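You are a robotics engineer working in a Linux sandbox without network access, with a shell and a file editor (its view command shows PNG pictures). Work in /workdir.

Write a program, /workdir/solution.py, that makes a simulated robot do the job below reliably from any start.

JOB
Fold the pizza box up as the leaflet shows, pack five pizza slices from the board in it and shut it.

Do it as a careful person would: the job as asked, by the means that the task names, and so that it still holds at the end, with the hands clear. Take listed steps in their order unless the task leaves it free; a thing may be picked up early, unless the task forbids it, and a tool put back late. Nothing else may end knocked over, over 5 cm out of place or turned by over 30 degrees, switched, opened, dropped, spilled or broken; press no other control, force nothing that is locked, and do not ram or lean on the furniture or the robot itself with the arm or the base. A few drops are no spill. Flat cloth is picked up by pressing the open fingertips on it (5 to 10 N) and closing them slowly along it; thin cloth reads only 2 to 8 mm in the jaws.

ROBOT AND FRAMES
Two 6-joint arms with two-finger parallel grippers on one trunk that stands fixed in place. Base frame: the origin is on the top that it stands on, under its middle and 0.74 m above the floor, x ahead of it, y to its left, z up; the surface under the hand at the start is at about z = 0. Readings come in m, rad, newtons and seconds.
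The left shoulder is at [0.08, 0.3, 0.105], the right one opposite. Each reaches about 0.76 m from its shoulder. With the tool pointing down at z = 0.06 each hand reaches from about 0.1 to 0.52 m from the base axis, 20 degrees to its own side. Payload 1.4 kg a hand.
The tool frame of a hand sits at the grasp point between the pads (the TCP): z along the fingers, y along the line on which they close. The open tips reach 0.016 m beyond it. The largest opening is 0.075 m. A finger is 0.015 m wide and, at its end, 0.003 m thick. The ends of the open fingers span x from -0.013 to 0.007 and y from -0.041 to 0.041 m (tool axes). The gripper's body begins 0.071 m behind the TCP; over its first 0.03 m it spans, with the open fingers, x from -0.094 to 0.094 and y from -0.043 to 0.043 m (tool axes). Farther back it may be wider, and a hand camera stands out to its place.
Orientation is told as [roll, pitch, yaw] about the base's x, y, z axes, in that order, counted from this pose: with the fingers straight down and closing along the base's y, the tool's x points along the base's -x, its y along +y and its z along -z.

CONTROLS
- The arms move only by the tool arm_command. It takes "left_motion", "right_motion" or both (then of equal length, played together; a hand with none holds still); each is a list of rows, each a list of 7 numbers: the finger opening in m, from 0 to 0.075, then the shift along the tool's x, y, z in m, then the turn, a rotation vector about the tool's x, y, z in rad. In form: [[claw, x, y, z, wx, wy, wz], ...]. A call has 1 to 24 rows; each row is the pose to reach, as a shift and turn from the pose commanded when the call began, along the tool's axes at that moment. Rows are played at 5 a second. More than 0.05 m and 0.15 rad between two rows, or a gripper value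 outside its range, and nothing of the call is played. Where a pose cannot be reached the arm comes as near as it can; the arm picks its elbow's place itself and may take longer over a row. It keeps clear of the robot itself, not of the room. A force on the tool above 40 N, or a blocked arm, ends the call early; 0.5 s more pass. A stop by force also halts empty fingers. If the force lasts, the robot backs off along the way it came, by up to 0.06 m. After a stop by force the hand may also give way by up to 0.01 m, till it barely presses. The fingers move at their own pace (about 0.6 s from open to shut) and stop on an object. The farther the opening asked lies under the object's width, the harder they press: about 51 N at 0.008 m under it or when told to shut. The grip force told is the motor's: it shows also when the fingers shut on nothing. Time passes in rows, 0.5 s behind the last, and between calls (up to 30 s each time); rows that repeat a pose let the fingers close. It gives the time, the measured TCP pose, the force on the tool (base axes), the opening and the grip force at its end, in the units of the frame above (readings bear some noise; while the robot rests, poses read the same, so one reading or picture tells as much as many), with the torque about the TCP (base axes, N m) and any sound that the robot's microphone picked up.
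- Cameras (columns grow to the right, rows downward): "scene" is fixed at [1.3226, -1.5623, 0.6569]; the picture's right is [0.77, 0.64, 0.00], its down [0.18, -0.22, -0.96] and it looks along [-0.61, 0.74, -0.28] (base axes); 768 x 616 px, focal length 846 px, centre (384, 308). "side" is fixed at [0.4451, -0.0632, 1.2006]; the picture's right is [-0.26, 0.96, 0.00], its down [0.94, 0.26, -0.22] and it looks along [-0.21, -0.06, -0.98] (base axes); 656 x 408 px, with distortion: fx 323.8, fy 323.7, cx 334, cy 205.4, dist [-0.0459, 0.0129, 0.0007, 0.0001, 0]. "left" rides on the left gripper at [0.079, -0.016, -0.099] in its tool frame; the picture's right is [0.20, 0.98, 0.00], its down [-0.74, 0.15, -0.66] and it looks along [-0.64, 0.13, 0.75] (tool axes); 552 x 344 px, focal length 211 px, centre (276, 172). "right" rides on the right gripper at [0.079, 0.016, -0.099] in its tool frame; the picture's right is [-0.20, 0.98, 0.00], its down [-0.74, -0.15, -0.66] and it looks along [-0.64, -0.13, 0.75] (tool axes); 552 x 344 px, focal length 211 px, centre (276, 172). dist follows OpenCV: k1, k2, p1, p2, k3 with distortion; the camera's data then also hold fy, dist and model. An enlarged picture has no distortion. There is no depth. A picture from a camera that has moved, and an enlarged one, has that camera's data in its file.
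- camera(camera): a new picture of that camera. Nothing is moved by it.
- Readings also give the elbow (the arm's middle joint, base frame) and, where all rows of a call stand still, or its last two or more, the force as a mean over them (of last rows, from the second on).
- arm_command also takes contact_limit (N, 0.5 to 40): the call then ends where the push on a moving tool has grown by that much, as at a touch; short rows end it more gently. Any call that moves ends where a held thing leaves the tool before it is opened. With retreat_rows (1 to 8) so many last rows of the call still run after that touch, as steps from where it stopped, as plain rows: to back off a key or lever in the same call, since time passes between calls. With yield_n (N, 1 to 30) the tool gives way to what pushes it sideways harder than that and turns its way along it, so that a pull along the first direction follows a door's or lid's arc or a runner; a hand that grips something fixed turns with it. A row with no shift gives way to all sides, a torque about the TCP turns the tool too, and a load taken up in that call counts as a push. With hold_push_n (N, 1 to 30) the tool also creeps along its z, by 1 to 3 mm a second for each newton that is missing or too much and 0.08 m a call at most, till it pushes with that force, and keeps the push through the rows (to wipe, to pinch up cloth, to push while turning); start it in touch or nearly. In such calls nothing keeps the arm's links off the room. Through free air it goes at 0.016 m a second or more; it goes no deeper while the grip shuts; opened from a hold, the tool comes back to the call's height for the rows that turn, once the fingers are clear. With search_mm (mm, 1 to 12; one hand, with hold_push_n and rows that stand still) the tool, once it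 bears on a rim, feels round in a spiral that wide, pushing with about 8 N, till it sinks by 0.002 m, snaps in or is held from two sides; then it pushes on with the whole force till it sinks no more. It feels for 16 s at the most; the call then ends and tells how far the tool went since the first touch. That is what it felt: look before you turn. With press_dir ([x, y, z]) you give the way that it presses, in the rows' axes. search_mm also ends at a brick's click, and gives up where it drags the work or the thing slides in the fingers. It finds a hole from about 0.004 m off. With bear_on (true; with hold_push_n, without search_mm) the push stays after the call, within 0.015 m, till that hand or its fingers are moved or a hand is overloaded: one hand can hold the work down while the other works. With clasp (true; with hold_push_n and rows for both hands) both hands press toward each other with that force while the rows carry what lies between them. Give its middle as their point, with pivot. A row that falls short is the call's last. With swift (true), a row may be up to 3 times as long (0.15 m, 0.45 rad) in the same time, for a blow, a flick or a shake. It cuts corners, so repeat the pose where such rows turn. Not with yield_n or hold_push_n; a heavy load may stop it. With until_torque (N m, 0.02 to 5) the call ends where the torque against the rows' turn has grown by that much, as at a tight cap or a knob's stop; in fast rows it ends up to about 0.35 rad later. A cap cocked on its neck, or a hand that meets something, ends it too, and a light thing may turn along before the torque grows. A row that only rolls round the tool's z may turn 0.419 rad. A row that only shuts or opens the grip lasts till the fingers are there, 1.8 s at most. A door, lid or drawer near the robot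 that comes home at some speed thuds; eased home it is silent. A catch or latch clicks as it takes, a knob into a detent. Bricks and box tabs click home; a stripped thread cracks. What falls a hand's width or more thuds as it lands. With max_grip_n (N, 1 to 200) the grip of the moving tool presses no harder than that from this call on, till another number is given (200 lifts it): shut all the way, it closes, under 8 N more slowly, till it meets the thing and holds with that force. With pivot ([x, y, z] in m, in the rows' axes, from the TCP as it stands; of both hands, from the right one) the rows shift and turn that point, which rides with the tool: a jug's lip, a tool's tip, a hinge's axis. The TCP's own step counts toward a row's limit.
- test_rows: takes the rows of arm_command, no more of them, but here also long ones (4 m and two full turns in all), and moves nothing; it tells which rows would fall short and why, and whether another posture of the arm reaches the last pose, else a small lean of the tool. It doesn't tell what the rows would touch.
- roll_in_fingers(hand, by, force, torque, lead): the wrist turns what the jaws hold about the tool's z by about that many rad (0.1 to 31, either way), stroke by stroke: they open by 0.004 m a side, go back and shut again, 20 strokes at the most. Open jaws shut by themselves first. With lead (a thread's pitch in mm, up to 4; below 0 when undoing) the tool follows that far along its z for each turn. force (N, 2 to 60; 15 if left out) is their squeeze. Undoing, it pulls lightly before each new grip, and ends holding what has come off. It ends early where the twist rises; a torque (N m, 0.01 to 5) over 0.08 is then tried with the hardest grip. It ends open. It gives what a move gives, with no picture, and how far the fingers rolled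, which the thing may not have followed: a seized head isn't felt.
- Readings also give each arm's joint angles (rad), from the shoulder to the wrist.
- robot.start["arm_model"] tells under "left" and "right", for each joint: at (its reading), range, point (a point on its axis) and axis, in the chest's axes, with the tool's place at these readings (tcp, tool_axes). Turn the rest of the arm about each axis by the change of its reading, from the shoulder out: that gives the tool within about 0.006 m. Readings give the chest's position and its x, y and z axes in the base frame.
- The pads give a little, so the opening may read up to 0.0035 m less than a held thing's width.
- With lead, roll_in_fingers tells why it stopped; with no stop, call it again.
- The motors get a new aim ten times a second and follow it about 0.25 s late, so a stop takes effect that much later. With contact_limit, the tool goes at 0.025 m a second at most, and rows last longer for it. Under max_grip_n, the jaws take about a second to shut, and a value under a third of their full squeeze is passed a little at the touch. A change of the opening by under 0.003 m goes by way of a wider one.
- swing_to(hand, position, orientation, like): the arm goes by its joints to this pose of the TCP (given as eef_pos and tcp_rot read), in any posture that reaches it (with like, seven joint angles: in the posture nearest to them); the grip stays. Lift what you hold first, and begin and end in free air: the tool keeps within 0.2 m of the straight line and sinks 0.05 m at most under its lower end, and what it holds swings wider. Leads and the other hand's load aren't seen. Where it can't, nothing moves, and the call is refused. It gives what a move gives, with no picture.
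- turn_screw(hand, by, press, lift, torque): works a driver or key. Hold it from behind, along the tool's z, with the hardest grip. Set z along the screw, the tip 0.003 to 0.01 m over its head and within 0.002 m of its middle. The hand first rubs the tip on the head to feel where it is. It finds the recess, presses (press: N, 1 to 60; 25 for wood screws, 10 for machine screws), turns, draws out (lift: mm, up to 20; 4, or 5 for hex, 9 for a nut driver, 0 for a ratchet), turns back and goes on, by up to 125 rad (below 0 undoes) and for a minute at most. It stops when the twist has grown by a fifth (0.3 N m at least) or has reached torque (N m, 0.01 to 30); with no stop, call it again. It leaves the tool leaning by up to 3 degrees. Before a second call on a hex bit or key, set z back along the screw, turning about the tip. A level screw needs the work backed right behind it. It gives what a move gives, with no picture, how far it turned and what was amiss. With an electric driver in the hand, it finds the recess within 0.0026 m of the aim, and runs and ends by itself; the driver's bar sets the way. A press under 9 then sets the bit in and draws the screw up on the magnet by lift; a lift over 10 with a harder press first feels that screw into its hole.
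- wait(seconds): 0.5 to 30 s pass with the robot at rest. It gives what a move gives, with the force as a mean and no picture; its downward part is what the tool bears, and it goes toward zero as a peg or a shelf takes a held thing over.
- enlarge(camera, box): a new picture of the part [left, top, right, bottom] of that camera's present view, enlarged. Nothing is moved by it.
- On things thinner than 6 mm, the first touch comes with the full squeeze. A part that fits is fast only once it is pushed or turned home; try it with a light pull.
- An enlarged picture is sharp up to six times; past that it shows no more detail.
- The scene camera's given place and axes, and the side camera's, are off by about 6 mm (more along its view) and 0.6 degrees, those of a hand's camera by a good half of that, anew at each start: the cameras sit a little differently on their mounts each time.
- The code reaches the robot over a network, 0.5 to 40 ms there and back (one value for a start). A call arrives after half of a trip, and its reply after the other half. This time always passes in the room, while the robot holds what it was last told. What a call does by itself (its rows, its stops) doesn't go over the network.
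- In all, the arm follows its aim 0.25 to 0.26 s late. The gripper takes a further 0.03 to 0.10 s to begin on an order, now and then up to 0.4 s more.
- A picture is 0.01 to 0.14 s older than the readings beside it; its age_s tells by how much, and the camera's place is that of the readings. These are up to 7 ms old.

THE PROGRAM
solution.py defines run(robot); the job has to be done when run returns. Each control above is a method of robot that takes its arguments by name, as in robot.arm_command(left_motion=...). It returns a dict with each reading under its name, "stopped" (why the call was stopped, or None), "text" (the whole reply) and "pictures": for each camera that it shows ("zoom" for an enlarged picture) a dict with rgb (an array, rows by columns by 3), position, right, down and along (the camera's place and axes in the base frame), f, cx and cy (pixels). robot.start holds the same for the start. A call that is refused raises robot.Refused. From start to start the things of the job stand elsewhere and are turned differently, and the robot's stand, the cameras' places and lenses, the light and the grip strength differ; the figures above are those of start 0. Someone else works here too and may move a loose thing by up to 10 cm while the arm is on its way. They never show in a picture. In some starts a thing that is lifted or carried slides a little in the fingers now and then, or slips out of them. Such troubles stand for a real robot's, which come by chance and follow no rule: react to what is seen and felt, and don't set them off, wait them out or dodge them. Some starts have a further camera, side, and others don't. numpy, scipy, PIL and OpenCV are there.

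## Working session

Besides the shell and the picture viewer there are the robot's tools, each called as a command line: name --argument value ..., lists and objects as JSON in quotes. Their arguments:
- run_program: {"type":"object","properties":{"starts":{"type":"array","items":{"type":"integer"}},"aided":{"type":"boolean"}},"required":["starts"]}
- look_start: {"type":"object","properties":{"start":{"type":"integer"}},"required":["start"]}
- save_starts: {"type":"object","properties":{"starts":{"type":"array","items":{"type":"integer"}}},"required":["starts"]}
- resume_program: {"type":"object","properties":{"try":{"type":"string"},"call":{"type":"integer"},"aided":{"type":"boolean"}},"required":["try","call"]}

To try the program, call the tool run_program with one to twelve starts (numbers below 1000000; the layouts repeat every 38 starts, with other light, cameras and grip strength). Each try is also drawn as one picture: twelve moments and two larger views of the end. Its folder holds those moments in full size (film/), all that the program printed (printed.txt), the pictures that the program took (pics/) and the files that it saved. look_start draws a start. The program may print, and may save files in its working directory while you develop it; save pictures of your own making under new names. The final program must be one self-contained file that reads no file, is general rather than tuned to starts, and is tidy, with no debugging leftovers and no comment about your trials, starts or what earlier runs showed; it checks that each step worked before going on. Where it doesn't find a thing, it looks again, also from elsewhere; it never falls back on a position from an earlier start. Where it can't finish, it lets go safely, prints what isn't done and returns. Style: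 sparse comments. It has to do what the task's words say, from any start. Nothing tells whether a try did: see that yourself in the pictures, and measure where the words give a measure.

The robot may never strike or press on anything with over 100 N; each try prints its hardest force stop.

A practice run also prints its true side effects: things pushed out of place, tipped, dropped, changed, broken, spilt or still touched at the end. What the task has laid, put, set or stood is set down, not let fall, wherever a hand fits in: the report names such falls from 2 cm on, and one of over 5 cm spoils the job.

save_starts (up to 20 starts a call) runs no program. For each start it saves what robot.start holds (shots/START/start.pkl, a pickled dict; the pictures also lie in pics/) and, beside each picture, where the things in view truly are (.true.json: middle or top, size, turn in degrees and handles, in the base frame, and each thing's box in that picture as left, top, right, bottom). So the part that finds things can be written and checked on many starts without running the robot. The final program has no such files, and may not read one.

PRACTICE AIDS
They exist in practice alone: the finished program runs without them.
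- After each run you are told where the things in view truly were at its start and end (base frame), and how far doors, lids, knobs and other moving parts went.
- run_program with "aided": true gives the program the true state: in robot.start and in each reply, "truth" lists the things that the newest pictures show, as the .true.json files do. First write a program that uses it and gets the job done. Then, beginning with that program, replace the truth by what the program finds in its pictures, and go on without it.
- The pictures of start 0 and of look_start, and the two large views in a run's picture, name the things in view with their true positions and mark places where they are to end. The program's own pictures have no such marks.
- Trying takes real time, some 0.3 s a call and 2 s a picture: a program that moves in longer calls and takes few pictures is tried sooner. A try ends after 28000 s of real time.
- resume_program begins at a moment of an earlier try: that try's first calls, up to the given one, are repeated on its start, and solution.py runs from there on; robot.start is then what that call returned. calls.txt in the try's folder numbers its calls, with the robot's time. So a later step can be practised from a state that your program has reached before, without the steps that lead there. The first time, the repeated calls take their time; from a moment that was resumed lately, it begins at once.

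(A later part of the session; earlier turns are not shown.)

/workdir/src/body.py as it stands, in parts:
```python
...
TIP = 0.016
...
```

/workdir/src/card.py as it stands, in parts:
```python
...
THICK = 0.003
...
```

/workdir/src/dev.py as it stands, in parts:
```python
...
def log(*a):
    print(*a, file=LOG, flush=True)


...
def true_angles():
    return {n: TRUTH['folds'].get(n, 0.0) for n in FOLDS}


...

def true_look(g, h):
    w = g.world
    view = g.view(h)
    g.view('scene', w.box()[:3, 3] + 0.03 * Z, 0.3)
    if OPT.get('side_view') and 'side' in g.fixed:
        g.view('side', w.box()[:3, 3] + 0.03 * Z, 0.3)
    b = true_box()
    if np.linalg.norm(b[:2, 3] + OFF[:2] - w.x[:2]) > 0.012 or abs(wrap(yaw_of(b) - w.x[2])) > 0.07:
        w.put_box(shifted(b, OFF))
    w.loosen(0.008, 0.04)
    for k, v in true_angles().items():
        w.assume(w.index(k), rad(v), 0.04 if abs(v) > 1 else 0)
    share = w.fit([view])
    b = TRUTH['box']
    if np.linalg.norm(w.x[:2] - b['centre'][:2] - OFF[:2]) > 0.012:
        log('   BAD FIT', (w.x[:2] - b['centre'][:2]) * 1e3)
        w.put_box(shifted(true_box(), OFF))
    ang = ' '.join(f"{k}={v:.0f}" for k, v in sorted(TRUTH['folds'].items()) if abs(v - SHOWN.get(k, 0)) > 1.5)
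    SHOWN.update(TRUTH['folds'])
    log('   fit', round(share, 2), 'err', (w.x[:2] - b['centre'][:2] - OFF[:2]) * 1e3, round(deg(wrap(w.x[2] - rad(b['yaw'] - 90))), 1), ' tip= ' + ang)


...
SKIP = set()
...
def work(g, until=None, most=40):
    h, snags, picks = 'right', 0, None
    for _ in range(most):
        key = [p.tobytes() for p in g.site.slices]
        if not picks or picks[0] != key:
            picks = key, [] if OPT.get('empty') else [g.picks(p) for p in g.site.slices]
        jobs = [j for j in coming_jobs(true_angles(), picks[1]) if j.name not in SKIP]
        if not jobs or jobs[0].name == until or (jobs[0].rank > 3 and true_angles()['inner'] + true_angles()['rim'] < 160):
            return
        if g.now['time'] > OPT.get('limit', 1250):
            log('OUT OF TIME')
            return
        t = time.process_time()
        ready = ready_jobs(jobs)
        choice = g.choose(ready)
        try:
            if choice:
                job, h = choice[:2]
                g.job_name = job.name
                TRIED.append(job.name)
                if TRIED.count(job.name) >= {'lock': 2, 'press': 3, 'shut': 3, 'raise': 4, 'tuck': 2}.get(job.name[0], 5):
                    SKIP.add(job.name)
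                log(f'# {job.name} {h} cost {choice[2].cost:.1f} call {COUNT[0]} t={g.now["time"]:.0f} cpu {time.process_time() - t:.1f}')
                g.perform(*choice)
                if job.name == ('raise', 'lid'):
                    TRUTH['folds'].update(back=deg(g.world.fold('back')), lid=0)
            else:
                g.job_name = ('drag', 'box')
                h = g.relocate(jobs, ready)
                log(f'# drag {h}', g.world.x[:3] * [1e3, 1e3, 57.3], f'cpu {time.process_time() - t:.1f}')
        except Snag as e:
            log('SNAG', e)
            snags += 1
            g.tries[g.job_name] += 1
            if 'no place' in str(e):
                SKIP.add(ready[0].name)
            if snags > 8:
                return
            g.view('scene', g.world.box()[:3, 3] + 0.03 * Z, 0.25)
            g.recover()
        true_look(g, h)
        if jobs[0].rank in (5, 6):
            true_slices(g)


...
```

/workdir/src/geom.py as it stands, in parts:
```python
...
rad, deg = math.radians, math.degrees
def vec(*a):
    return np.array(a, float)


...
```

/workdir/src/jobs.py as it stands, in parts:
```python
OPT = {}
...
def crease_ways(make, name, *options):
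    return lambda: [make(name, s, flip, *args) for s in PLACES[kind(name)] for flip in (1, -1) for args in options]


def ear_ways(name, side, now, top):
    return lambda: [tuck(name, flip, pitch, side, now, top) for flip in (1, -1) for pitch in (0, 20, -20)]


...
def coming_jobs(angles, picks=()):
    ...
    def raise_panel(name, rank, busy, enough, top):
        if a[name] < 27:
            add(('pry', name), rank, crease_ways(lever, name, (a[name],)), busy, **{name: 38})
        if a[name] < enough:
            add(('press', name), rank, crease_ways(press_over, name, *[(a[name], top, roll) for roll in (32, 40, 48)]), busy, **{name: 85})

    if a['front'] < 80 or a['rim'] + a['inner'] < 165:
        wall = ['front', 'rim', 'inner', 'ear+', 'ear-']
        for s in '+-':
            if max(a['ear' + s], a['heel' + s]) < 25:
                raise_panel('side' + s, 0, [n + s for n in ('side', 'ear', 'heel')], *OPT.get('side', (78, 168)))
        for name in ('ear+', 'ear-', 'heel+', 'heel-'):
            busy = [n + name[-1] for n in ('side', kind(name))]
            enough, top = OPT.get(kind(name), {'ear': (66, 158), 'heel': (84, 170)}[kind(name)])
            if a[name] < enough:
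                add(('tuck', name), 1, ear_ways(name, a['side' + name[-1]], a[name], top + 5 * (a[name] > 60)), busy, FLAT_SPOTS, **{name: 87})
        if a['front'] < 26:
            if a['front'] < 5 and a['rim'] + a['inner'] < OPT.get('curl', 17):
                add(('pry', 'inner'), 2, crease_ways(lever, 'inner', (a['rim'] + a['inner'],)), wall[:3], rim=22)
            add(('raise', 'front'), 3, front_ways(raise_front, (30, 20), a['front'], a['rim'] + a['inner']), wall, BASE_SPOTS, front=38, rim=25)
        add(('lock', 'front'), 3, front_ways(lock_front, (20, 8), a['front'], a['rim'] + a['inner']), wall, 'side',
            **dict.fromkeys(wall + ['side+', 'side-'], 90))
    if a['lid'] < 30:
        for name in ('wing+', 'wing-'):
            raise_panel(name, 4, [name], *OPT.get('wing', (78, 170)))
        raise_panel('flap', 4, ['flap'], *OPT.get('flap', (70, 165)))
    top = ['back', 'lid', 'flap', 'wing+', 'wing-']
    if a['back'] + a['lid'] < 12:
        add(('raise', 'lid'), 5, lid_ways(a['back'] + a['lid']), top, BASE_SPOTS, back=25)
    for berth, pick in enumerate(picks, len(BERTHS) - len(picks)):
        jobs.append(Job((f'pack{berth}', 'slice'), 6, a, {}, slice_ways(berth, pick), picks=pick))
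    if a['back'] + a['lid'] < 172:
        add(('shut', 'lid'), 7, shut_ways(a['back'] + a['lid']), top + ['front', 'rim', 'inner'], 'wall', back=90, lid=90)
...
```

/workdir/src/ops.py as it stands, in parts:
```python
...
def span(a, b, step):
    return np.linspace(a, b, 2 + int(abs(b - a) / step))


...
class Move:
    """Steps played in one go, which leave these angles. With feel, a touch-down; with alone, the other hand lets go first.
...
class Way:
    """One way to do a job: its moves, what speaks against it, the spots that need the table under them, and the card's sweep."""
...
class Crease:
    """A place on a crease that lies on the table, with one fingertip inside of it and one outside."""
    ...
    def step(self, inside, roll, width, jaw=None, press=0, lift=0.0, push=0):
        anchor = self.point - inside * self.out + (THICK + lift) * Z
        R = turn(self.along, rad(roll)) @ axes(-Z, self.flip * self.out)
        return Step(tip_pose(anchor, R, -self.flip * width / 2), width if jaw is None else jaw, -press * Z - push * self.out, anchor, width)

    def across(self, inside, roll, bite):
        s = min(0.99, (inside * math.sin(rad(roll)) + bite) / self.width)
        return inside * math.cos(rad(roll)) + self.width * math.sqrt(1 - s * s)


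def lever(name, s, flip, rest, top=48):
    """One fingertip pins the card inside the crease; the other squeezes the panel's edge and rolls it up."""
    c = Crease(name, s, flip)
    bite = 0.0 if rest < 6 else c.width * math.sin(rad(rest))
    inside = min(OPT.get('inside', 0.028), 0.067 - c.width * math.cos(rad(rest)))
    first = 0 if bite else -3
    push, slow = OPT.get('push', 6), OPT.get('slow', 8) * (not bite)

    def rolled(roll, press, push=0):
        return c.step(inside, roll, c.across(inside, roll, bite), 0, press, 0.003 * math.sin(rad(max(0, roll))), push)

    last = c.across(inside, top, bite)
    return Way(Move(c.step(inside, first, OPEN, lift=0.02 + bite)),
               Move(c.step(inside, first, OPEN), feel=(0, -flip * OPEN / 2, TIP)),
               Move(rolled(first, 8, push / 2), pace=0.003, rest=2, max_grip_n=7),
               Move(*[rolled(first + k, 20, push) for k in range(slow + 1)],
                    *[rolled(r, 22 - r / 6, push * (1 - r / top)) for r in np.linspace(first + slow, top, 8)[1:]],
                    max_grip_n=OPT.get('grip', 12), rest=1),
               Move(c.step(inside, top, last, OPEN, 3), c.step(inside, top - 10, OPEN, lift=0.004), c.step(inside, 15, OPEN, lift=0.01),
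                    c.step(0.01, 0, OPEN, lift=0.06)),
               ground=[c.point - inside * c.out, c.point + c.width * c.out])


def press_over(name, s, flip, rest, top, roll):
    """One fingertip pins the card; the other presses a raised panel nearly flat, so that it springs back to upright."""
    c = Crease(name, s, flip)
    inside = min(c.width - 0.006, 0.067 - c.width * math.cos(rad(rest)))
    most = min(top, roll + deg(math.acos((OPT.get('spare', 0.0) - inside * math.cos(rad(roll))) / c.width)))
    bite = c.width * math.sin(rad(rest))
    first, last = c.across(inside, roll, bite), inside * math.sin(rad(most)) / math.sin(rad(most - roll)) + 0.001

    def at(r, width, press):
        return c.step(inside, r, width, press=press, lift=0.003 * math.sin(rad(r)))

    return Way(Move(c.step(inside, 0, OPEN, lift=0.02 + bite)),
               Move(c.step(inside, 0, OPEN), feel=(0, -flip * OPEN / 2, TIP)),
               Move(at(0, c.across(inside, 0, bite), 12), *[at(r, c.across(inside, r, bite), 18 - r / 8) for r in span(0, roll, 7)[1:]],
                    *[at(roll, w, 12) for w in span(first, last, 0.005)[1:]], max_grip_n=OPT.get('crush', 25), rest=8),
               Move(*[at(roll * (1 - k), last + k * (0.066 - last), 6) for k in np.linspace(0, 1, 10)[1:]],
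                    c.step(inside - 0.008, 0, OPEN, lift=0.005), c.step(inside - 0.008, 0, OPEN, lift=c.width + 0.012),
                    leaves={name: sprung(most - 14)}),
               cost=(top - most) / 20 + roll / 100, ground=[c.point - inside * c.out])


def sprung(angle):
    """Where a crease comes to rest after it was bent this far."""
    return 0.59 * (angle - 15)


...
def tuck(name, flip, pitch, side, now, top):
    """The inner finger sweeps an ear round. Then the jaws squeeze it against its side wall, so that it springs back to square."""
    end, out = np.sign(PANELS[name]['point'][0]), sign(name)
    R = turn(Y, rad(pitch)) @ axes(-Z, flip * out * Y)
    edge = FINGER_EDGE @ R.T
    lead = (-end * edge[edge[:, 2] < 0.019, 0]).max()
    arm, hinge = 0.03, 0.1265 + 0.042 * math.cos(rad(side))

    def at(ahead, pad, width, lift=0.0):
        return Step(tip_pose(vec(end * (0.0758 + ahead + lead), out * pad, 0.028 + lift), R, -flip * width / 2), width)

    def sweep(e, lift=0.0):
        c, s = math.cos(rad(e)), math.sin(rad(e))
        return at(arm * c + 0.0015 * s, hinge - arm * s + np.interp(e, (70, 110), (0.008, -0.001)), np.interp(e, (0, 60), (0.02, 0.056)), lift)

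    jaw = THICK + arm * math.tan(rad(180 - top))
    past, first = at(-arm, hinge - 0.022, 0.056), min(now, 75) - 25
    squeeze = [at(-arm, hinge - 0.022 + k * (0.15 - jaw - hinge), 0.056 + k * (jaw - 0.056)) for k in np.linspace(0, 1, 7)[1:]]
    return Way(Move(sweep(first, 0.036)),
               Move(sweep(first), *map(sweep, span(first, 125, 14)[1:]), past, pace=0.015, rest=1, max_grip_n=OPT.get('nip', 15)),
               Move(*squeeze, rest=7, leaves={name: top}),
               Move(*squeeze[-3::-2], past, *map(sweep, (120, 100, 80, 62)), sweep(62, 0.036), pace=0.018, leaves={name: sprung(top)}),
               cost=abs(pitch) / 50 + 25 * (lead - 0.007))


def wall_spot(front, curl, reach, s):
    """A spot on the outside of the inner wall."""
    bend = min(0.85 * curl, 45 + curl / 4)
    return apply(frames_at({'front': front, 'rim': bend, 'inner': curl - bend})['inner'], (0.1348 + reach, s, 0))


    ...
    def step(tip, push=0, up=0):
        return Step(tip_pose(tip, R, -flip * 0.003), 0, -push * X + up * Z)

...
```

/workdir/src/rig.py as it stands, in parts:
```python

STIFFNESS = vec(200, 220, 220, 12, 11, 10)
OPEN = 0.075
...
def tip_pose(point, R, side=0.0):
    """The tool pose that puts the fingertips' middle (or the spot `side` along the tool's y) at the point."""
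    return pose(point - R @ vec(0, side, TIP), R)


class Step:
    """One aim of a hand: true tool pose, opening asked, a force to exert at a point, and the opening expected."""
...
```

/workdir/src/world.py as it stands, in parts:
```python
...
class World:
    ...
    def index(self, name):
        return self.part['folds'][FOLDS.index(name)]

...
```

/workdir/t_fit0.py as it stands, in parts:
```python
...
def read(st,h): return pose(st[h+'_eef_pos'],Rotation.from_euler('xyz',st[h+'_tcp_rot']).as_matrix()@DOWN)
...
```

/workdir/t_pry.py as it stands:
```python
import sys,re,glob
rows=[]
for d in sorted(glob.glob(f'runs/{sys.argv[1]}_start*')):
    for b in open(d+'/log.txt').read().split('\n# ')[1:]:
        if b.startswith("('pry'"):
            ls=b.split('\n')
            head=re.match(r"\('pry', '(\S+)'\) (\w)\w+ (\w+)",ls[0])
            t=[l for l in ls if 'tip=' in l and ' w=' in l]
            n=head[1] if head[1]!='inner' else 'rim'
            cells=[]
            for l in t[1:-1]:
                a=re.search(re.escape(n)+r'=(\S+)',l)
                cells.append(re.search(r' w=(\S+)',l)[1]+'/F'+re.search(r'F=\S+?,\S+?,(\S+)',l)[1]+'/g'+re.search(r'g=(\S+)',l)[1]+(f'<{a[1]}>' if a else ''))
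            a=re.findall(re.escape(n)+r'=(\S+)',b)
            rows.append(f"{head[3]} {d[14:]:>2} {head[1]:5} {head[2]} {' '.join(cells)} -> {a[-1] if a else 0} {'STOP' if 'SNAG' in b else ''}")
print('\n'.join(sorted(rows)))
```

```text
truly, at the start (base frame, m): pizza box middle [0.427, -0.24, 0.002], turned 89.0 degrees; pizza slice middle [0.306, 0.034, 0.022], turned 25.0 degrees; pizza box inside top [0.425, -0.239, 0.003], turned 89.0 degrees; pizza slice middle [0.273, 0.179, 0.022], turned 19.0 degrees; pizza slice middle [0.35, 0.21, 0.022], turned 26.0 degrees; pizza slice middle [0.377, 0.063, 0.022], turned 21.0 degrees; pizza slice middle [0.446, 0.097, 0.022], turned 24.0 degrees; pizza box back wall middle [0.323, -0.238, 0.002], turned to -0.0 degrees (shut 90.0, open 0.0); pizza box left side middle [0.425, -0.391, 0.002], turned to 0.0 degrees (shut 90.0, open 0.0); pizza box left back ear middle [0.321, -0.389, 0.002], turned to 0.0 degrees (shut 90.0, open 0.0); pizza box front wall middle [0.531, -0.241, 0.002], turned to -0.0 degrees (shut 90.0, open 0.0); pizza box left front ear middle [0.529, -0.392, 0.002], turned to 0.0 degrees (shut 90.0, open 0.0); pizza box wall top middle [0.559, -0.242, 0.002], turned to -0.0 degrees (shut 90.0, open 0.0); board middle [0.347, 0.132, 0.006], turned 23.0 degrees; pizza box lid middle [0.225, -0.236, 0.002], turned to 0.0 degrees (shut 90.0, open 0.0); pizza box inner wall middle [0.586, -0.242, 0.002], turned to -0.0 degrees (shut 90.0, open 0.0)
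truly, at the end (base frame, m): pizza box middle [0.426, -0.242, 0.002], turned 89.0 degrees; pizza slice middle [0.306, 0.034, 0.022], turned 25.0 degrees; pizza box inside top [0.425, -0.242, 0.003], turned 89.0 degrees; pizza slice middle [0.273, 0.179, 0.022], turned 19.0 degrees; pizza slice middle [0.35, 0.21, 0.022], turned 26.0 degrees; pizza slice middle [0.377, 0.063, 0.022], turned 21.0 degrees; pizza slice middle [0.446, 0.097, 0.022], turned 24.0 degrees; pizza box left side middle [0.425, -0.392, 0.007], turned to 13.8 degrees (shut 90.0, open 0.0); pizza box left front ear middle [0.53, -0.393, 0.007], turned to 0.2 degrees (shut 90.0, open 0.0); pizza box left back ear middle [0.322, -0.391, 0.007], turned to 0.2 degrees (shut 90.0, open 0.0); board middle [0.347, 0.132, 0.006], turned 23.0 degrees; pizza box front wall middle [0.53, -0.243, 0.002], turned to 0.2 degrees (shut 90.0, open 0.0); pizza box back wall middle [0.323, -0.241, 0.002], turned to 0.0 degrees (shut 90.0, open 0.0); pizza box wall top middle [0.558, -0.243, 0.002], turned to -0.0 degrees (shut 90.0, open 0.0); pizza box left lid wing middle [0.22, -0.38, 0.002], turned to 0.0 degrees (shut 90.0, open 0.0); pizza box inner wall middle [0.585, -0.243, 0.002], turned to -0.0 degrees (shut 90.0, open 0.0)
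truly, parts that move: pizza box back wall turns from 90 (shut) to 0 (open) degrees: -0 at the start, -0 to 0.2 on the way, 0 at the end; pizza box left side turns from 90 (shut) to 0 (open) degrees: 0 at the start, 0 to 13.8 on the way, 13.8 at the end; pizza box left back ear turns from 90 (shut) to 0 (open) degrees: 0 at the start, 0 to 0.2 on the way, 0.2 at the end; pizza box front wall turns from 90 (shut) to 0 (open) degrees: -0 at the start, -0 to 0.2 on the way, 0.2 at the end; pizza box left front ear turns from 90 (shut) to 0 (open) degrees: 0 at the start, 0 to 0.2 on the way, 0.2 at the end; pizza box wall top turns from 90 (shut) to 0 (open) degrees: -0 at the start, -0 to -0 on the way, -0 at the end; pizza box lid turns from 90 (shut) to 0 (open) degrees: 0 at the start, -0.1 to 0 on the way, -0.1 at the end; pizza box inner wall turns from 90 (shut) to 0 (open) degrees: -0 at the start, -0 to -0 on the way, -0 at the end

start 15: the program ran to its end; ended at 169 s after 96 calls; force stops 1, the hardest at 40 N; side effects: none; picture: runs/042_start15/film.png
truly, at the start (base frame, m): pizza box middle [0.339, -0.239, 0.002], turned 78.0 degrees; pizza slice middle [0.331, 0.037, 0.022], turned 4.0 degrees; pizza box inside top [0.337, -0.239, 0.003], turned 78.0 degrees; pizza slice middle [0.407, 0.049, 0.022], turned 7.0 degrees; pizza slice middle [0.254, 0.03, 0.022], turned 8.0 degrees; pizza slice middle [0.265, 0.178, 0.022], turned 2.0 degrees; pizza slice middle [0.348, 0.185, 0.022], turned 9.0 degrees; pizza box front wall middle [0.441, -0.261, 0.002], turned to -0.0 degrees (shut 90.0, open 0.0); pizza box wall top middle [0.468, -0.266, 0.002], turned to 0.0 degrees (shut 90.0, open 0.0); pizza box inner wall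 middle [0.494, -0.272, 0.002], turned to 0.0 degrees (shut 90.0, open 0.0); pizza box left front ear middle [0.41, -0.409, 0.002], turned to -0.0 degrees (shut 90.0, open 0.0); pizza box left side middle [0.308, -0.387, 0.002], turned to 0.0 degrees (shut 90.0, open 0.0); pizza box back wall middle [0.237, -0.218, 0.002], turned to 0.0 degrees (shut 90.0, open 0.0); board middle [0.323, 0.111, 0.006], turned 6.0 degrees; pizza box right front ear middle [0.473, -0.113, 0.002], turned to -0.0 degrees (shut 90.0, open 0.0); pizza box left back ear middle [0.207, -0.365, 0.002], turned to 0.0 degrees (shut 90.0, open 0.0)
truly, at the end (base frame, m): pizza box middle [0.302, -0.25, 0.002], turned 74.0 degrees; pizza slice middle [0.331, 0.037, 0.022], turned 4.0 degrees; pizza box inside top [0.301, -0.25, 0.003], turned 74.0 degrees; pizza slice middle [0.407, 0.049, 0.022], turned 7.0 degrees; pizza slice middle [0.254, 0.031, 0.022], turned 8.0 degrees; pizza slice middle [0.265, 0.179, 0.022], turned 2.0 degrees; pizza slice middle [0.347, 0.186, 0.022], turned 9.0 degrees; pizza box inner wall middle [0.456, -0.293, 0.003], turned to -0.9 degrees (shut 90.0, open 0.0); pizza box wall top middle [0.429, -0.285, 0.002], turned to 2.9 degrees (shut 90.0, open 0.0); pizza box front wall middle [0.402, -0.278, 0.002], turned to -0.1 degrees (shut 90.0, open 0.0); pizza box right front ear middle [0.444, -0.133, 0.008], turned to -0.0 degrees (shut 90.0, open 0.0); pizza box left front ear middle [0.363, -0.424, 0.003], turned to 0.1 degrees (shut 90.0, open 0.0); pizza box right side middle [0.343, -0.105, 0.007], turned to 13.9 degrees (shut 90.0, open 0.0); pizza box left side middle [0.262, -0.396, 0.003], turned to 4.1 degrees (shut 90.0, open 0.0); pizza box back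 wall middle [0.202, -0.222, 0.002], turned to 0.0 degrees (shut 90.0, open 0.0); pizza box right back ear middle [0.243, -0.078, 0.007], turned to -0.1 degrees (shut 90.0, open 0.0)
truly, parts that move: pizza box front wall turns from 90 (shut) to 0 (open) degrees: -0 at the start, -0.2 to 0.2 on the way, -0.1 at the end; pizza box wall top turns from 90 (shut) to 0 (open) degrees: 0 at the start, 0 to 15.4 on the way, 2.9 at the end; pizza box inner wall turns from 90 (shut) to 0 (open) degrees: 0 at the start, -1.2 to 12.4 on the way, -0.9 at the end; pizza box left front ear turns from 90 (shut) to 0 (open) degrees: -0 at the start, -0 to 0.1 on the way, 0.1 at the end; pizza box left side turns from 90 (shut) to 0 (open) degrees: 0 at the start, 0 to 7.3 on the way, 4.1 at the end; pizza box back wall turns from 90 (shut) to 0 (open) degrees: 0 at the start, -0.1 to 0.1 on the way, 0 at the end; pizza box right front ear turns from 90 (shut) to 0 (open) degrees: -0 at the start, -0 to -0 on the way, -0 at the end; pizza box left back ear turns from 90 (shut) to 0 (open) degrees: 0 at the start, 0 to 0.3 on the way, 0.3 at the end

start 17: the program ran to its end; ended at 116 s after 62 calls; force stops 0; side effects: none; picture: runs/042_start17/film.png
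truly, at the start (base frame, m): pizza box middle [0.322, -0.333, 0.002], turned 74.0 degrees; pizza slice middle [0.271, 0.13, 0.022], turned -99.0 degrees; pizza box inside top [0.321, -0.332, 0.003], turned 74.0 degrees; pizza slice middle [0.283, 0.206, 0.022], turned -95.0 degrees; pizza slice middle [0.424, 0.161, 0.022], turned -101.0 degrees; pizza slice middle [0.412, 0.079, 0.022], turned -94.0 degrees; pizza slice middle [0.266, 0.053, 0.022], turned -96.0 degrees; pizza box front wall middle [0.422, -0.361, 0.002], turned to -0.0 degrees (shut 90.0, open 0.0); pizza box wall top middle [0.449, -0.368, 0.002], turned to -0.0 degrees (shut 90.0, open 0.0); pizza box right front ear middle [0.464, -0.216, 0.002], turned to -0.0 degrees (shut 90.0, open 0.0); pizza box inner wall middle [0.475, -0.376, 0.002], turned to -0.0 degrees (shut 90.0, open 0.0); pizza box right side middle [0.363, -0.187, 0.002], turned to 0.0 degrees (shut 90.0, open 0.0); board middle [0.346, 0.12, 0.006], turned -97.0 degrees; pizza box back wall middle [0.222, -0.304, 0.002], turned to -0.0 degrees (shut 90.0, open 0.0); pizza box right back ear middle [0.264, -0.159, 0.002], turned to 0.0 degrees (shut 90.0, open 0.0); pizza box left front ear middle [0.382, -0.506, 0.002], turned to -0.0 degrees (shut 90.0, open 0.0)
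truly, at the end (base frame, m): pizza box middle [0.312, -0.331, 0.002], turned 74.0 degrees; pizza slice middle [0.271, 0.13, 0.022], turned -99.0 degrees; pizza box inside top [0.31, -0.33, 0.003], turned 74.0 degrees; pizza slice middle [0.283, 0.206, 0.022], turned -95.0 degrees; pizza slice middle [0.424, 0.161, 0.022], turned -101.0 degrees; pizza slice middle [0.412, 0.079, 0.022], turned -94.0 degrees; pizza slice middle [0.266, 0.053, 0.022], turned -96.0 degrees; pizza box inner wall middle [0.465, -0.374, 0.003], turned to -1.1 degrees (shut 90.0, open 0.0); pizza box wall top middle [0.439, -0.366, 0.002], turned to 3.4 degrees (shut 90.0, open 0.0); pizza box front wall middle [0.412, -0.359, 0.002], turned to -0.0 degrees (shut 90.0, open 0.0); board middle [0.346, 0.12, 0.006], turned -97.0 degrees; pizza box right front ear middle [0.453, -0.214, 0.007], turned to -0.0 degrees (shut 90.0, open 0.0); pizza box left front ear middle [0.373, -0.504, 0.006], turned to 0.2 degrees (shut 90.0, open 0.0); pizza box right side middle [0.352, -0.186, 0.007], turned to 11.8 degrees (shut 90.0, open 0.0); pizza box left side middle [0.272, -0.476, 0.006], turned to 10.7 degrees (shut 90.0, open 0.0); pizza box right back ear middle [0.253, -0.158, 0.007], turned to 0.2 degrees (shut 90.0, open 0.0)
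truly, parts that move: pizza box front wall turns from 90 (shut) to 0 (open) degrees: -0 at the start, -0.1 to 0.1 on the way, -0 at the end; pizza box wall top turns from 90 (shut) to 0 (open) degrees: -0 at the start, -0 to 3.4 on the way, 3.4 at the end; pizza box right front ear turns from 90 (shut) to 0 (open) degrees: -0 at the start, -0 to -0 on the way, -0 at the end; pizza box inner wall turns from 90 (shut) to 0 (open) degrees: -0 at the start, -1.1 to -0 on the way, -1.1 at the end; pizza box right side turns from 90 (shut) to 0 (open) degrees: 0 at the start, 0 to 11.8 on the way, 11.8 at the end; pizza box back wall turns from 90 (shut) to 0 (open) degrees: -0 at the start, -0 to 0.1 on the way, -0 at the end; pizza box right back ear turns from 90 (shut) to 0 (open) degrees: 0 at the start, 0 to 0.2 on the way, 0.2 at the end; pizza box left front ear turns from 90 (shut) to 0 (open) degrees: -0 at the start, -0 to 0.2 on the way, 0.2 at the end
```

```bash
cd /workdir; python3 t_pry.py 042; grep -h TEXT runs/042_start*/log.txt | cut -c1-150 | sort | uniq -c | sort -rn | head
```

```text
V0  4 side+ r 74/F27/g0 69/F25/g14 68/F24/g10<15> 67/F20/g12<23> 53/F14/g0<9> 27/F7/g0 0/F4/g33 -> 9 
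V0  6 inner r 75/F28/g0 70/F27/g12 69/F26/g15<8> 68/F25/g11<12> 67/F23/g11<17> 51/F17/g0<6> 17/F6/g0 -> 6 
V0 12 side+ r 74/F27/g0 68/F28/g14 67/F24/g10<15> 66/F22/g12<23> 64/F22/g10<32> 59/F17/g1 3/F4/g0<15> -> 15 
V0 14 side- l 74/F25/g0 64/F24/g12 63/F23/g15<13> 46/F20/g0<2> 20/F17/g0 0/F10/g46 0/F4/g46 -> 2 
V0 15 inner r 74/F27/g0 59/F26/g13 59/F23/g9<9> 58/F19/g12<12> 58/F20/g10<15> 5/F14/g0<2> 0/F10/g18 -> 2 
V1  1 side+ r 74/F28/g0 67/F29/g12 16/F6/g0<17> -> 17 
V1  4 side- r 74/F26/g0 67/F25/g14 0/F3/g19<10> -> 10 
V1  7 side+ r 74/F27/g0 67/F29/g10 0/F6/g45<12> -> 12 
V1 12 side- r  -> 0 STOP
V1 14 inner l 74/F26/g0 66/F26/g11 15/F7/g0<3> -> 3 
V1 15 inner r 74/F25/g0 60/F25/g13 0/F10/g42 -> 0 
V2  1 side- r 74/F29/g0 68/F30/g16 6/F7/g0<12> -> 12 
V2  2 side+ r 75/F30/g0 69/F30/g15 8/F7/g0<13> -> 13 
V2  4 inner r 74/F26/g0 62/F26/g15 6/F8/g0 -> 0 
V2  5 side+ l 75/F27/g0 66/F27/g16 0/F5/g7<10> -> 10 
V2  7 side- r 75/F27/g0 67/F28/g16 0/F5/g28<7> -> 7 
V2 12 side- r 75/F28/g0 67/F26/g15 0/F5/g30<14> -> 14 
V3  0 side+ r 74/F27/g0 67/F24/g10 0/F4/g21<8> -> 8 
V3  1 inner r 74/F25/g0 46/F23/g1 0/F7/g24 -> 0 
V3  2 side- r 75/F29/g0 68/F30/g14 22/F9/g0<16> -> 16 
V3  5 side- l 74/F27/g0 65/F26/g13 4/F6/g0<5> -> 5 
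V3  7 wing+ r 74/F27/g0 65/F24/g6 0/F10/g34 -> 0 
V3 11 side+ l 74/F28/g0 66/F29/g10 51/F12/g0<27> -> 27 
V4  0 side- r 75/F26/g0 67/F24/g11 15/F6/g0<4> -> 4 
V4  1 inner r 74/F26/g0 66/F28/g14 25/F10/g0<5> -> 5 
V4  2 wing- r 74/F27/g0 65/F27/g9 32/F11/g0<22> -> 22 
V4  5 inner l 74/F25/g0 53/F24/g1 0/F10/g41 -> 0 
V4  7 inner r 75/F28/g0 55/F25/g0 0/F10/g10 -> 0 
V4 11 side- l 74/F29/g0 65/F27/g12 24/F7/g0<10> -> 10 
V4 15 side+ r 74/F27/g0 67/F28/g9 29/F9/g0<14> -> 14 
V5  0 inner r 74/F26/g0 64/F28/g10 64/F25/g7<4> 0/F12/g39<1> -> 1 
V5  5 inner l 74/F27/g0 64/F26/g12 65/F27/g10<4> 5/F6/g0<0> -> 0 
V5  7 wing+ r 74/F27/g0 62/F25/g10 61/F24/g8<9> 0/F8/g44 -> 9 
V5 11 inner l 74/F26/g0 67/F27/g11 67/F26/g10<4> 0/F8/g39<1> -> 1 
V5 15 side- r 75/F26/g0 67/F28/g14 67/F26/g12<7> 0/F5/g24<4> -> 4 
V5 17 side+ r 74/F25/g0 69/F26/g10 68/F26/g8<8> 22/F8/g0<12> -> 12 
V6  0 inner r 74/F27/g0 64/F26/g10 63/F23/g14<8> 62/F20/g15<11> 56/F16/g8<14> 40/F16/g0<1> 3/F5/g0 -> 1 
V6  5 inner l 74/F27/g0 63/F25/g15 62/F24/g12<8> 62/F20/g14<11> 57/F21/g11<15> 4/F11/g0<0> 0/F6/g37 -> 0 
V6  6 side+ l 75/F28/g0 68/F29/g9 67/F25/g9<16> 66/F25/g16<24> -> 12 STOP
V6  7 inner r 74/F26/g0 64/F27/g14 64/F24/g10<8> 63/F22/g13<11> 54/F17/g8<13> 52/F20/g16 46/F16/g17<9> -> -1 
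V6 11 inner l 73/F26/g0 69/F26/g11 68/F26/g14<8> 68/F24/g14<12> 65/F20/g10<17> 58/F13/g5 18/F7/g0<4> -> 4 
V6 15 wing+ r 74/F26/g0 60/F27/g12 60/F21/g7<16> 53/F15/g8<22> 35/F16/g0<6> 13/F14/g0 0/F6/g2 -> 6 
V6 17 side- r 74/F29/g0 67/F27/g11 66/F24/g14<16> 66/F24/g17<23> 54/F14/g0<11> 35/F11/g0 0/F4/g36 -> 11 
V7  0 inner r 74/F28/g0 65/F26/g13 10/F4/g0 -> 0 
V7  6 side- l 74/F27/g0 70/F29/g15 8/F5/g0<12> -> 12 
V7 14 side+ l 74/F27/g0 68/F26/g15 0/F3/g26<6> -> 6 
V7 15 inner r 74/F26/g0 62/F26/g12 0/F9/g18 -> 0 
V7 17 inner r 74/F26/g0 63/F27/g12 0/F8/g0<3> -> 3 
      3    TEXT stops so far: 1, the hardest at 40 N
      1    TEXT stopped in row 2 (right hand): the force on the tool passed its limit at 40 N (the readings are from after the stop); the commanded pose is no
      1    TEXT stopped in row 13 (left hand): the force on the tool passed its limit at 40 N (the readings are from after the stop); the commanded pose is no
      1    TEXT stopped in row 1 (left hand): the force on the tool passed its limit at 40 N (the readings are from after the stop); the commanded pose is now
```

```bash
cd /workdir; for s in 4 12 14 17 6; do awk '/^# /{p=($0 ~ /V0|V6/)} p' runs/042_start$s/log.txt | grep -v -E "check|fit" | cut -c1-110 | head -9; done
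```

```text
# ('pry', 'side+') right V0 call 20 t=31
  r tip=-1,143,-0 w=75 e=0,0,0 F=2,1,12 g=0 box=302,-263,2 29 t0 
  r tip=-1,146,-1 w=74 e=1,2,0 F=5,-6,27 g=0 box=301,-262,2 29 t0 
  r tip=-2,142,-2 w=69 e=0,1,0 F=-2,5,25 g=14 box=300,-260,2 29 t0 
  r tip=-1,139,5 w=68 e=-1,0,-0 F=-3,8,24 g=10 box=300,-262,2 28 t0 side+=15
  r tip=-0,138,9 w=67 e=-1,-0,-0 F=-2,8,20 g=12 box=301,-263,2 28 t0 side+=23
  r tip=-0,132,9 w=53 e=-2,-1,-0 F=-3,3,14 g=0 box=302,-266,2 28 t0 side+=9
  r tip=1,120,7 w=27 e=-4,-3,1 F=-4,2,7 g=0 
  r tip=6,104,2 w=0 e=-6,-6,3 F=-4,1,4 g=33 box=306,-269,2 27 t0 
# ('pry', 'side+') right V0 call 22 t=38
  r tip=-41,144,-0 w=75 e=0,0,0 F=2,1,10 g=0 box=427,-240,2 -1 t0 
  r tip=-44,146,-4 w=74 e=1,1,0 F=2,-3,27 g=0 
  r tip=-43,140,-5 w=68 e=1,1,0 F=3,5,28 g=14 box=427,-237,2 -1 t0 
  r tip=-42,137,2 w=67 e=-1,1,0 F=1,9,24 g=10 box=427,-238,2 -1 t0 side+=15
  r tip=-42,136,5 w=66 e=-1,1,-0 F=2,7,22 g=12 side+=23
  r tip=-42,135,8 w=64 e=-1,1,-0 F=2,6,22 g=10 side+=32
  r tip=-41,134,13 w=59 e=-1,0,-0 F=1,4,17 g=1 box=427,-241,2 -1 t0 
  r tip=-40,109,3 w=3 e=-7,-1,-0 F=1,1,4 g=0 box=427,-244,2 -1 t0 side+=15
# ('pry', 'side-') left V0 call 33 t=57
  l tip=-1,-140,-0 w=74 e=0,0,0 F=-1,4,10 g=0 
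  l tip=-2,-142,-2 w=74 e=0,1,-0 F=-0,7,25 g=0 
  l tip=-4,-140,-3 w=64 e=-0,2,-0 F=0,-3,24 g=12 box=266,198,2 5 t0 
  l tip=-4,-133,2 w=63 e=2,1,1 F=1,-9,23 g=15 box=263,204,2 6 t0 side-=13
  l tip=-3,-124,4 w=46 e=4,1,0 F=2,-2,20 g=0 box=263,206,2 6 t0 side-=2
  l tip=-3,-114,3 w=20 e=6,1,0 F=2,-2,17 g=0 box=263,205,2 6 t0 
  l tip=-4,-107,0 w=0 e=8,1,0 F=4,-2,10 g=46 box=263,203,2 6 t0 
  l tip=-3,-103,2 w=0 e=9,2,2 F=-0,-1,4 g=46 box=261,205,2 6 t0 
# ('pry', 'side-') right V6 call 37 t=78
  r tip=1,-144,-0 w=75 e=0,0,0 F=0,0,8 g=0 
  r tip=-1,-147,-2 w=74 e=-1,1,-1 F=3,7,29 g=0 
  r tip=-1,-142,-3 w=67 e=-1,1,-0 F=-0,-5,27 g=11 box=320,-342,2 -16 t0 
  r tip=1,-139,5 w=66 e=0,-0,0 F=-2,-7,24 g=14 box=319,-340,2 -16 t0 side-=16
  r tip=1,-138,8 w=66 e=0,-0,0 F=-3,-6,24 g=17 side-=23
  r tip=1,-134,10 w=54 e=1,-0,0 F=-2,-5,14 g=0 box=320,-338,2 -16 t0 side-=11
  r tip=2,-123,8 w=35 e=4,-2,0 F=-2,-3,11 g=0 box=321,-336,2 -16 t0 
  r tip=5,-106,2 w=0 e=7,-4,-2 F=-3,-1,4 g=36 box=322,-334,2 -15 t0 
# ('pry', 'side+') left V6 call 19 t=28
  l tip=-1,143,0 w=75 e=0,0,0 F=0,2,8 g=0 box=224,55,2 -39 t0 
  l tip=-4,146,-2 w=75 e=2,0,1 F=-1,-3,28 g=0 
  l tip=-4,140,-2 w=68 e=1,0,0 F=6,2,29 g=9 box=225,57,2 -39 t0 
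  l tip=-3,139,5 w=67 e=0,1,0 F=6,6,25 g=9 side+=16
  l tip=-3,139,8 w=66 e=1,0,0 F=6,4,25 g=16 box=225,56,2 -39 t0 side+=24
  l tip=-1,139,13 w=61 e=1,-0,-0 F=5,4,20 g=10 side+=34
   stopped: stopped in row 1 (left hand): the force on the tool passed its limit at 40 N (the readings are fro
   TEXT stops so far: 1, the hardest at 40 N
```

```bash
cd /workdir; cp src/ops.py old/ops_ctx9.py; python3 - <<'E'
s=open('src/ops.py').read()
a=s.index('def lever('); b=s.index('def press_over(')
s=s[:a]+'''def lever(name, s, flip, rest, dip, top=48):
    """One fingertip pins the card inside the crease; the other squeezes the panel's edge and rolls it up."""
    c = Crease(name, s, flip)
    bite = c.width * math.sin(rad(max(0, rest)))
    inside = min(0.028, 0.07 - c.width * math.cos(rad(rest)))
    first = np.interp(rest, (3, 12), (-dip, -0.5))
    press, grip = (OPT.get('press', 25), OPT.get('grip', 16)) if rest < 12 else (22, 13)

    def rolled(roll):
        r = max(0, roll)
        return c.step(inside, roll, c.across(inside, roll, bite), 0, press * (1 - r / 150), 0.003 * math.sin(rad(r)), 6 - r / 10)

    last = c.across(inside, top, bite)
    return Way(Move(c.step(inside, first, OPEN, lift=0.02 + bite)),
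               Move(c.step(inside, first, OPEN), feel=(0, -flip * OPEN / 2, TIP)),
               Move(c.step(inside, first, OPEN, press=press)),
               Move(rolled(first), rest=2, max_grip_n=grip),
               Move(*map(rolled, np.r_[np.arange(first, 9, OPT.get('rate', 3))[1:], np.linspace(9, top, OPT.get('late', 7))]), rest=1),
               Move(c.step(inside, top, last, OPEN, 3), c.step(inside, top - 10, OPEN, lift=0.004), c.step(inside, 15, OPEN, lift=0.01),
                    c.step(0.01, 0, OPEN, lift=0.06)),
               cost=abs(dip - 3.3) / 4, ground=[c.point - inside * c.out, c.point + c.width * c.out])


'''+s[b:]
a=s.index("    arm, hinge = 0.03, 0.1265"); b=s.index("def wall_spot(")
s=s[:a]+'''    arm, wall, first = 0.03, 0.1265 + 0.042 * math.cos(rad(side)), min(now, 75) - 25

    def at(ahead, inner, outer, lift=0.0, push=0.0):
        tip = vec(end * (0.0758 + ahead + lead), out * inner, 0.028 + lift)
        return Step(tip_pose(tip, R, -flip * (outer - inner) / 2), outer - inner, -out * push * Y)

    def sweep(e, lift=0.0, hinge=None):
        radius = np.interp(e, (0, 60, 115), (0.044 - 0.6 * lead, 0.042, arm))
        hinge = hinge or np.interp(e, (first, first + 35, 115), (wall + 0.008, 0.131, 0.128))
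        c, s = math.cos(rad(e)), math.sin(rad(e))
        inner = hinge - radius * s
        outer = max(inner + 0.02, np.interp(e, (95, 125), (wall + 0.013, 0.134)))
        return at(radius * c + 0.0015 * s, inner, outer, lift, np.interp(e, (5, 25, 50, 75), (0, 2, 2, 0)) * (now < 20))

    jaw = THICK + arm * math.tan(rad(180 - top))
    squeeze = [at(-arm, 0.106 + k * (0.022 - jaw), 0.132 - 0.004 * k) for k in np.linspace(0, 1, 4)]
    return Way(Move(sweep(first, 0.036)),
               Move(sweep(first), *map(sweep, span(first, 125, 11)[1:]), squeeze[0], pace=0.015, rest=1, max_grip_n=OPT.get('nip', 15)),
               Move(*squeeze[1:], rest=7, leaves={name: top}),
               Move(at(-arm, 0.104, wall + 0.01), at(-arm, 0.1, wall + 0.014), *map(sweep, (100, 80)), sweep(62, 0, wall + 0.008),
                    sweep(62, 0.036, wall + 0.008), pace=0.018, leaves={name: sprung(top)}),
               cost=abs(pitch) / 50 + 25 * (lead - 0.007))


'''+s[b:]
open('src/ops.py','w').write(s)
s=open('src/rig.py').read()
s=s.replace("vec(200, 220, 220, 12, 11, 10)","vec(200, 220, 220, 13.2, 11, 10)")
open('src/rig.py','w').write(s)
s=open('src/jobs.py').read()
s=s.replace("crease_ways(lever, name, (a[name],))","pry_ways(name, a[name])").replace("crease_ways(lever, 'inner', (a['rim'] + a['inner'],))","pry_ways('inner', a['rim'] + a['inner'])")
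s=s.replace("def ear_ways(","def pry_ways(name, now):\n    return crease_ways(lever, name, *[(now, dip) for dip in ((3.3, 2.4, 4.2) if now < 4 else (3.3,))])\n\n\ndef ear_ways(")
s=s.replace("OPT.get('side', (78, 168))","OPT.get('side', (75, 172))").replace("OPT.get('wing', (78, 170))","OPT.get('wing', (74, 170))").replace("if a[name] < 27:","if a[name] < OPT.get('pried', 24):")
open('src/jobs.py','w').write(s)
s=open('src/dev.py').read()
s=s.replace("""        true_look(g, h)
        if jobs[0].rank in (5, 6):""","""        true_look(g, h)
        if choice and job.name[0] in ('pry', 'press', 'tuck'):
            names = ['rim', 'inner'] if job.name[1] == 'inner' else [job.name[1]]
            if sum(true_angles()[n] - job.angles[n] for n in names) < 2.5:
                g.tries[job.name] += 1
        if jobs[0].rank in (5, 6):""")
s=s.replace("{'lock': 2, 'press': 3, 'shut': 3, 'raise': 4, 'tuck': 2}.get(job.name[0], 5)","{'lock': 2, 'press': 2, 'shut': 3, 'raise': 4, 'tuck': 2}.get(job.name[0], 7)")
s=s.replace("""        if g.now['time'] > OPT""","""        if any(n[0] == 'pry' for n in SKIP):
            log('GIVE UP')
            return
        if g.now['time'] > OPT""")
s=s.replace("if snags > 8:","if snags > 6:")
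open('src/dev.py','w').write(s)
E
cat src/e18.py | head -5; cat fk.sh fs.sh; cat fake.py; cat brief.py
```

```text
def run(robot):
    note(robot.start)
    variant('e24', [dict(), dict(wing=(60, 130), flap=(55, 125), side=(78, 176), side_view=1), dict(wing=(70, 150), flap=(66, 145), ear=(66, 150), spare=0.003),
#!/bin/bash
for n in "$@"; do OMP_NUM_THREADS=1 timeout 900 python3 fake.py $n > f$n.txt 2>&1; done
for n in "$@"; do echo -n "== $n: "; sed -E "s/ cost.*//; s/ cpu [0-9]+\.[0-9].*//; s/[(',)]//g; s/ slice//" f$n.txt | tail -50 | tr '\n' '|' | cut -c1-800; echo; done
"""Kinematic stand-in for the robot, to test the planning."""
import pickle, sys, json, glob, time
for f in 'geom kin card body world space rig ops site plan jobs sight packer dev'.split():
    exec(open(f'/workdir/src/{f}.py').read())
LOG = sys.stdout
TABLES = {}
def things(n):
    T = {}; sl = {}
    for f in glob.glob(f'/workdir/shots/{n}/pics/*.true.json'):
        for t in json.load(open(f))['things']:
            T[t['name']] = t
            if t['name'] == 'pizza slice': sl[tuple(t['centre'])] = t
    return T, list(sl.values())
class Fake:
    class Refused(Exception): pass
    def __init__(self, n):
        self.start = pickle.load(open(f'/workdir/shots/{n}/start.pkl', 'rb'))
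        self.chain = {h: Chain(self.start, h) for h in HANDS}
        self.T = {h: read_pose(self.start, h) for h in HANDS}
        self.w = {h: 0.075 for h in HANDS}
        self.t = 0
    def reply(self):
        r = dict(stopped=None, text='heard: click', time=self.t)
        for h in HANDS:
            r[h + '_eef_pos'] = self.T[h][:3, 3]; r[h + '_tcp_rot'] = Rotation.from_matrix(self.T[h][:3, :3] @ DOWN).as_euler('xyz')
            r[h + '_joint angles'] = np.insert(self.chain[h].joints([self.T[h]])[0][0], 2, 0)
            r[h + '_width'] = self.w[h]; r[h + '_force'] = np.zeros(3); r[h + '_gripper_force'] = 0
        return r
    def arm_command(self, **a):
        for h in HANDS:
            if h + '_motion' in a:
                row = a[h + '_motion'][-1]
                self.T[h] = self.T[h] @ pose(row[1:4], turn(row[4:], 1.0)); self.w[h] = max(row[0], 0.042 if a.get('max_grip_n') == 6.5 else 0.003)
                self.t += 0.5 + 0.2 * len(a[h + '_motion'])
        return self.reply()
    def swing_to(self, hand, position, orientation, like):
        self.T[hand] = pose(position, Rotation.from_euler('xyz', orientation).as_matrix() @ DOWN)
        return self.reply()
def feel(self, hand, step, spot, height, stay=0):
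    self.move(hand, step); return 0.0
Rig.feel = feel
Hands.play = _play
Hands.take_hold = _take
Hands.check_box = lambda self, hand: self.world.box()
Hands.check_slice = lambda self, hand, piece: piece
def setup(n):
    T, sl = things(n)
    g = Hands(Fake(n)); w = g.world
    TRUTH.update(box=T['pizza box'], board=T.get('board') or dict(centre=np.mean([t['centre'] for t in sl],0),yaw=sl[0]['yaw']), slices=sl)
    g.site = true_site()
    g.site.table, g.site.half = pickle.load(open('/workdir/tables.pkl', 'rb'))[n]
    w.put_box(true_box())
    return g
def restore(n):
    g = setup(n)
    a, g.world.x, g.site.slices, g.robot.T, g.robot.w, g.aim0, g.holding = pickle.load(open(f'/workdir/fail{n}.pkl', 'rb'))
    g.now = g.robot.reply()
    for h in HANDS: g.rebase(h, g.robot.w[h])
    return g, a
def go(n):
    g = setup(n); w = g.world
    a = dict.fromkeys(FOLDS, 0.0)
    picks = None; snags = 0
    for _ in range(70):
        if picks is None or len(picks) != len(g.site.slices): picks = [g.picks(p) for p in g.site.slices]
        jobs = coming_jobs(a, picks)
        if not jobs: print('DONE', round(g.now['time']), 'cpu', round(time.process_time())); break
        t = time.process_time()
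        ready = ready_jobs(jobs)
        state = pickle.dumps((a, w.x, g.site.slices, g.robot.T, g.robot.w, None, g.holding))
        try:
            choice = g.choose(ready)
            if choice:
                job, h = choice[:2]
                g.job_name = job.name
                g.perform(*choice)
                a.update(job.after)
                for name, v in a.items(): w.assume(w.index(name), rad(v), 0)
                print(f'{job.name[0]} {job.name[1]} {h[0]} cost {choice[2].cost:.1f} t={g.now["time"]:.0f} cpu {time.process_time() - t:.1f}', flush=True)
            else:
                g.job_name = ('drag', 'box')
                h = g.relocate(jobs, ready)
                print(f'#{h[0]}', *(w.x[:3] * [1e3, 1e3, 57.3]).round().astype(int), f'cpu {time.process_time() - t:.1f}', flush=True)
        except Snag as e:
            print('SNAG', e, [j.name for j in ready], flush=True)
            open(f'/workdir/fail{n}.pkl', 'wb').write(state)
            g.tries[g.job_name] += 1; snags += 1
            if 'place' in str(e) or snags > 3: break
if __name__ == '__main__':
    SAID.add('heard: click'); log = lambda *a: None
    go(int(sys.argv[1]))
import sys,re,glob
for d in sorted(glob.glob(f'/workdir/runs/{sys.argv[1]}_*')):
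    L=open(d+'/log.txt').read().split('\n')
    print('==',d.split('_')[-1],L[0][:90] if L[0].startswith('variant') else '')
    out=[]; st={}; peak={}
    def flush():
        if out and peak: out[-1]+=' '+','.join(f'{k}{peak[k]}>{st[k]}' if peak[k]!=st[k] else f'{k}{st[k]}' for k in peak if abs(peak[k]-b0.get(k,0))>9 or abs(st[k]-b0.get(k,0))>5)
    b0={}
    for l in L:
        if l.startswith('#'):
            flush(); peak={}; b0=dict(st)
            m=re.match(r"# \('(\w+)', '?([\w+-]+)'?\) (\w)",l)
            out.append(f'{m[1]} {m[2]} {m[3]}:' if m else re.sub(r'\s+',' ',l[2:].split('cpu')[0]))
        elif l.startswith('SNAG') and out: out[-1]+=' SNAG('+(re.search(r'\d+ N',l) or re.search(r'(?<=SNAG).{0,26}',l))[0].strip()+')'
        elif l.startswith('real'): out.append(l)
        elif ' tip=' in l:
            for k,v in re.findall(r' ([a-z]{3,5}[+-]?)=(-?\d+)(?= |$)',l):
                st[k]=int(v); peak[k]=max(peak.get(k,-99),int(v))
    print(' | '.join(out))
```

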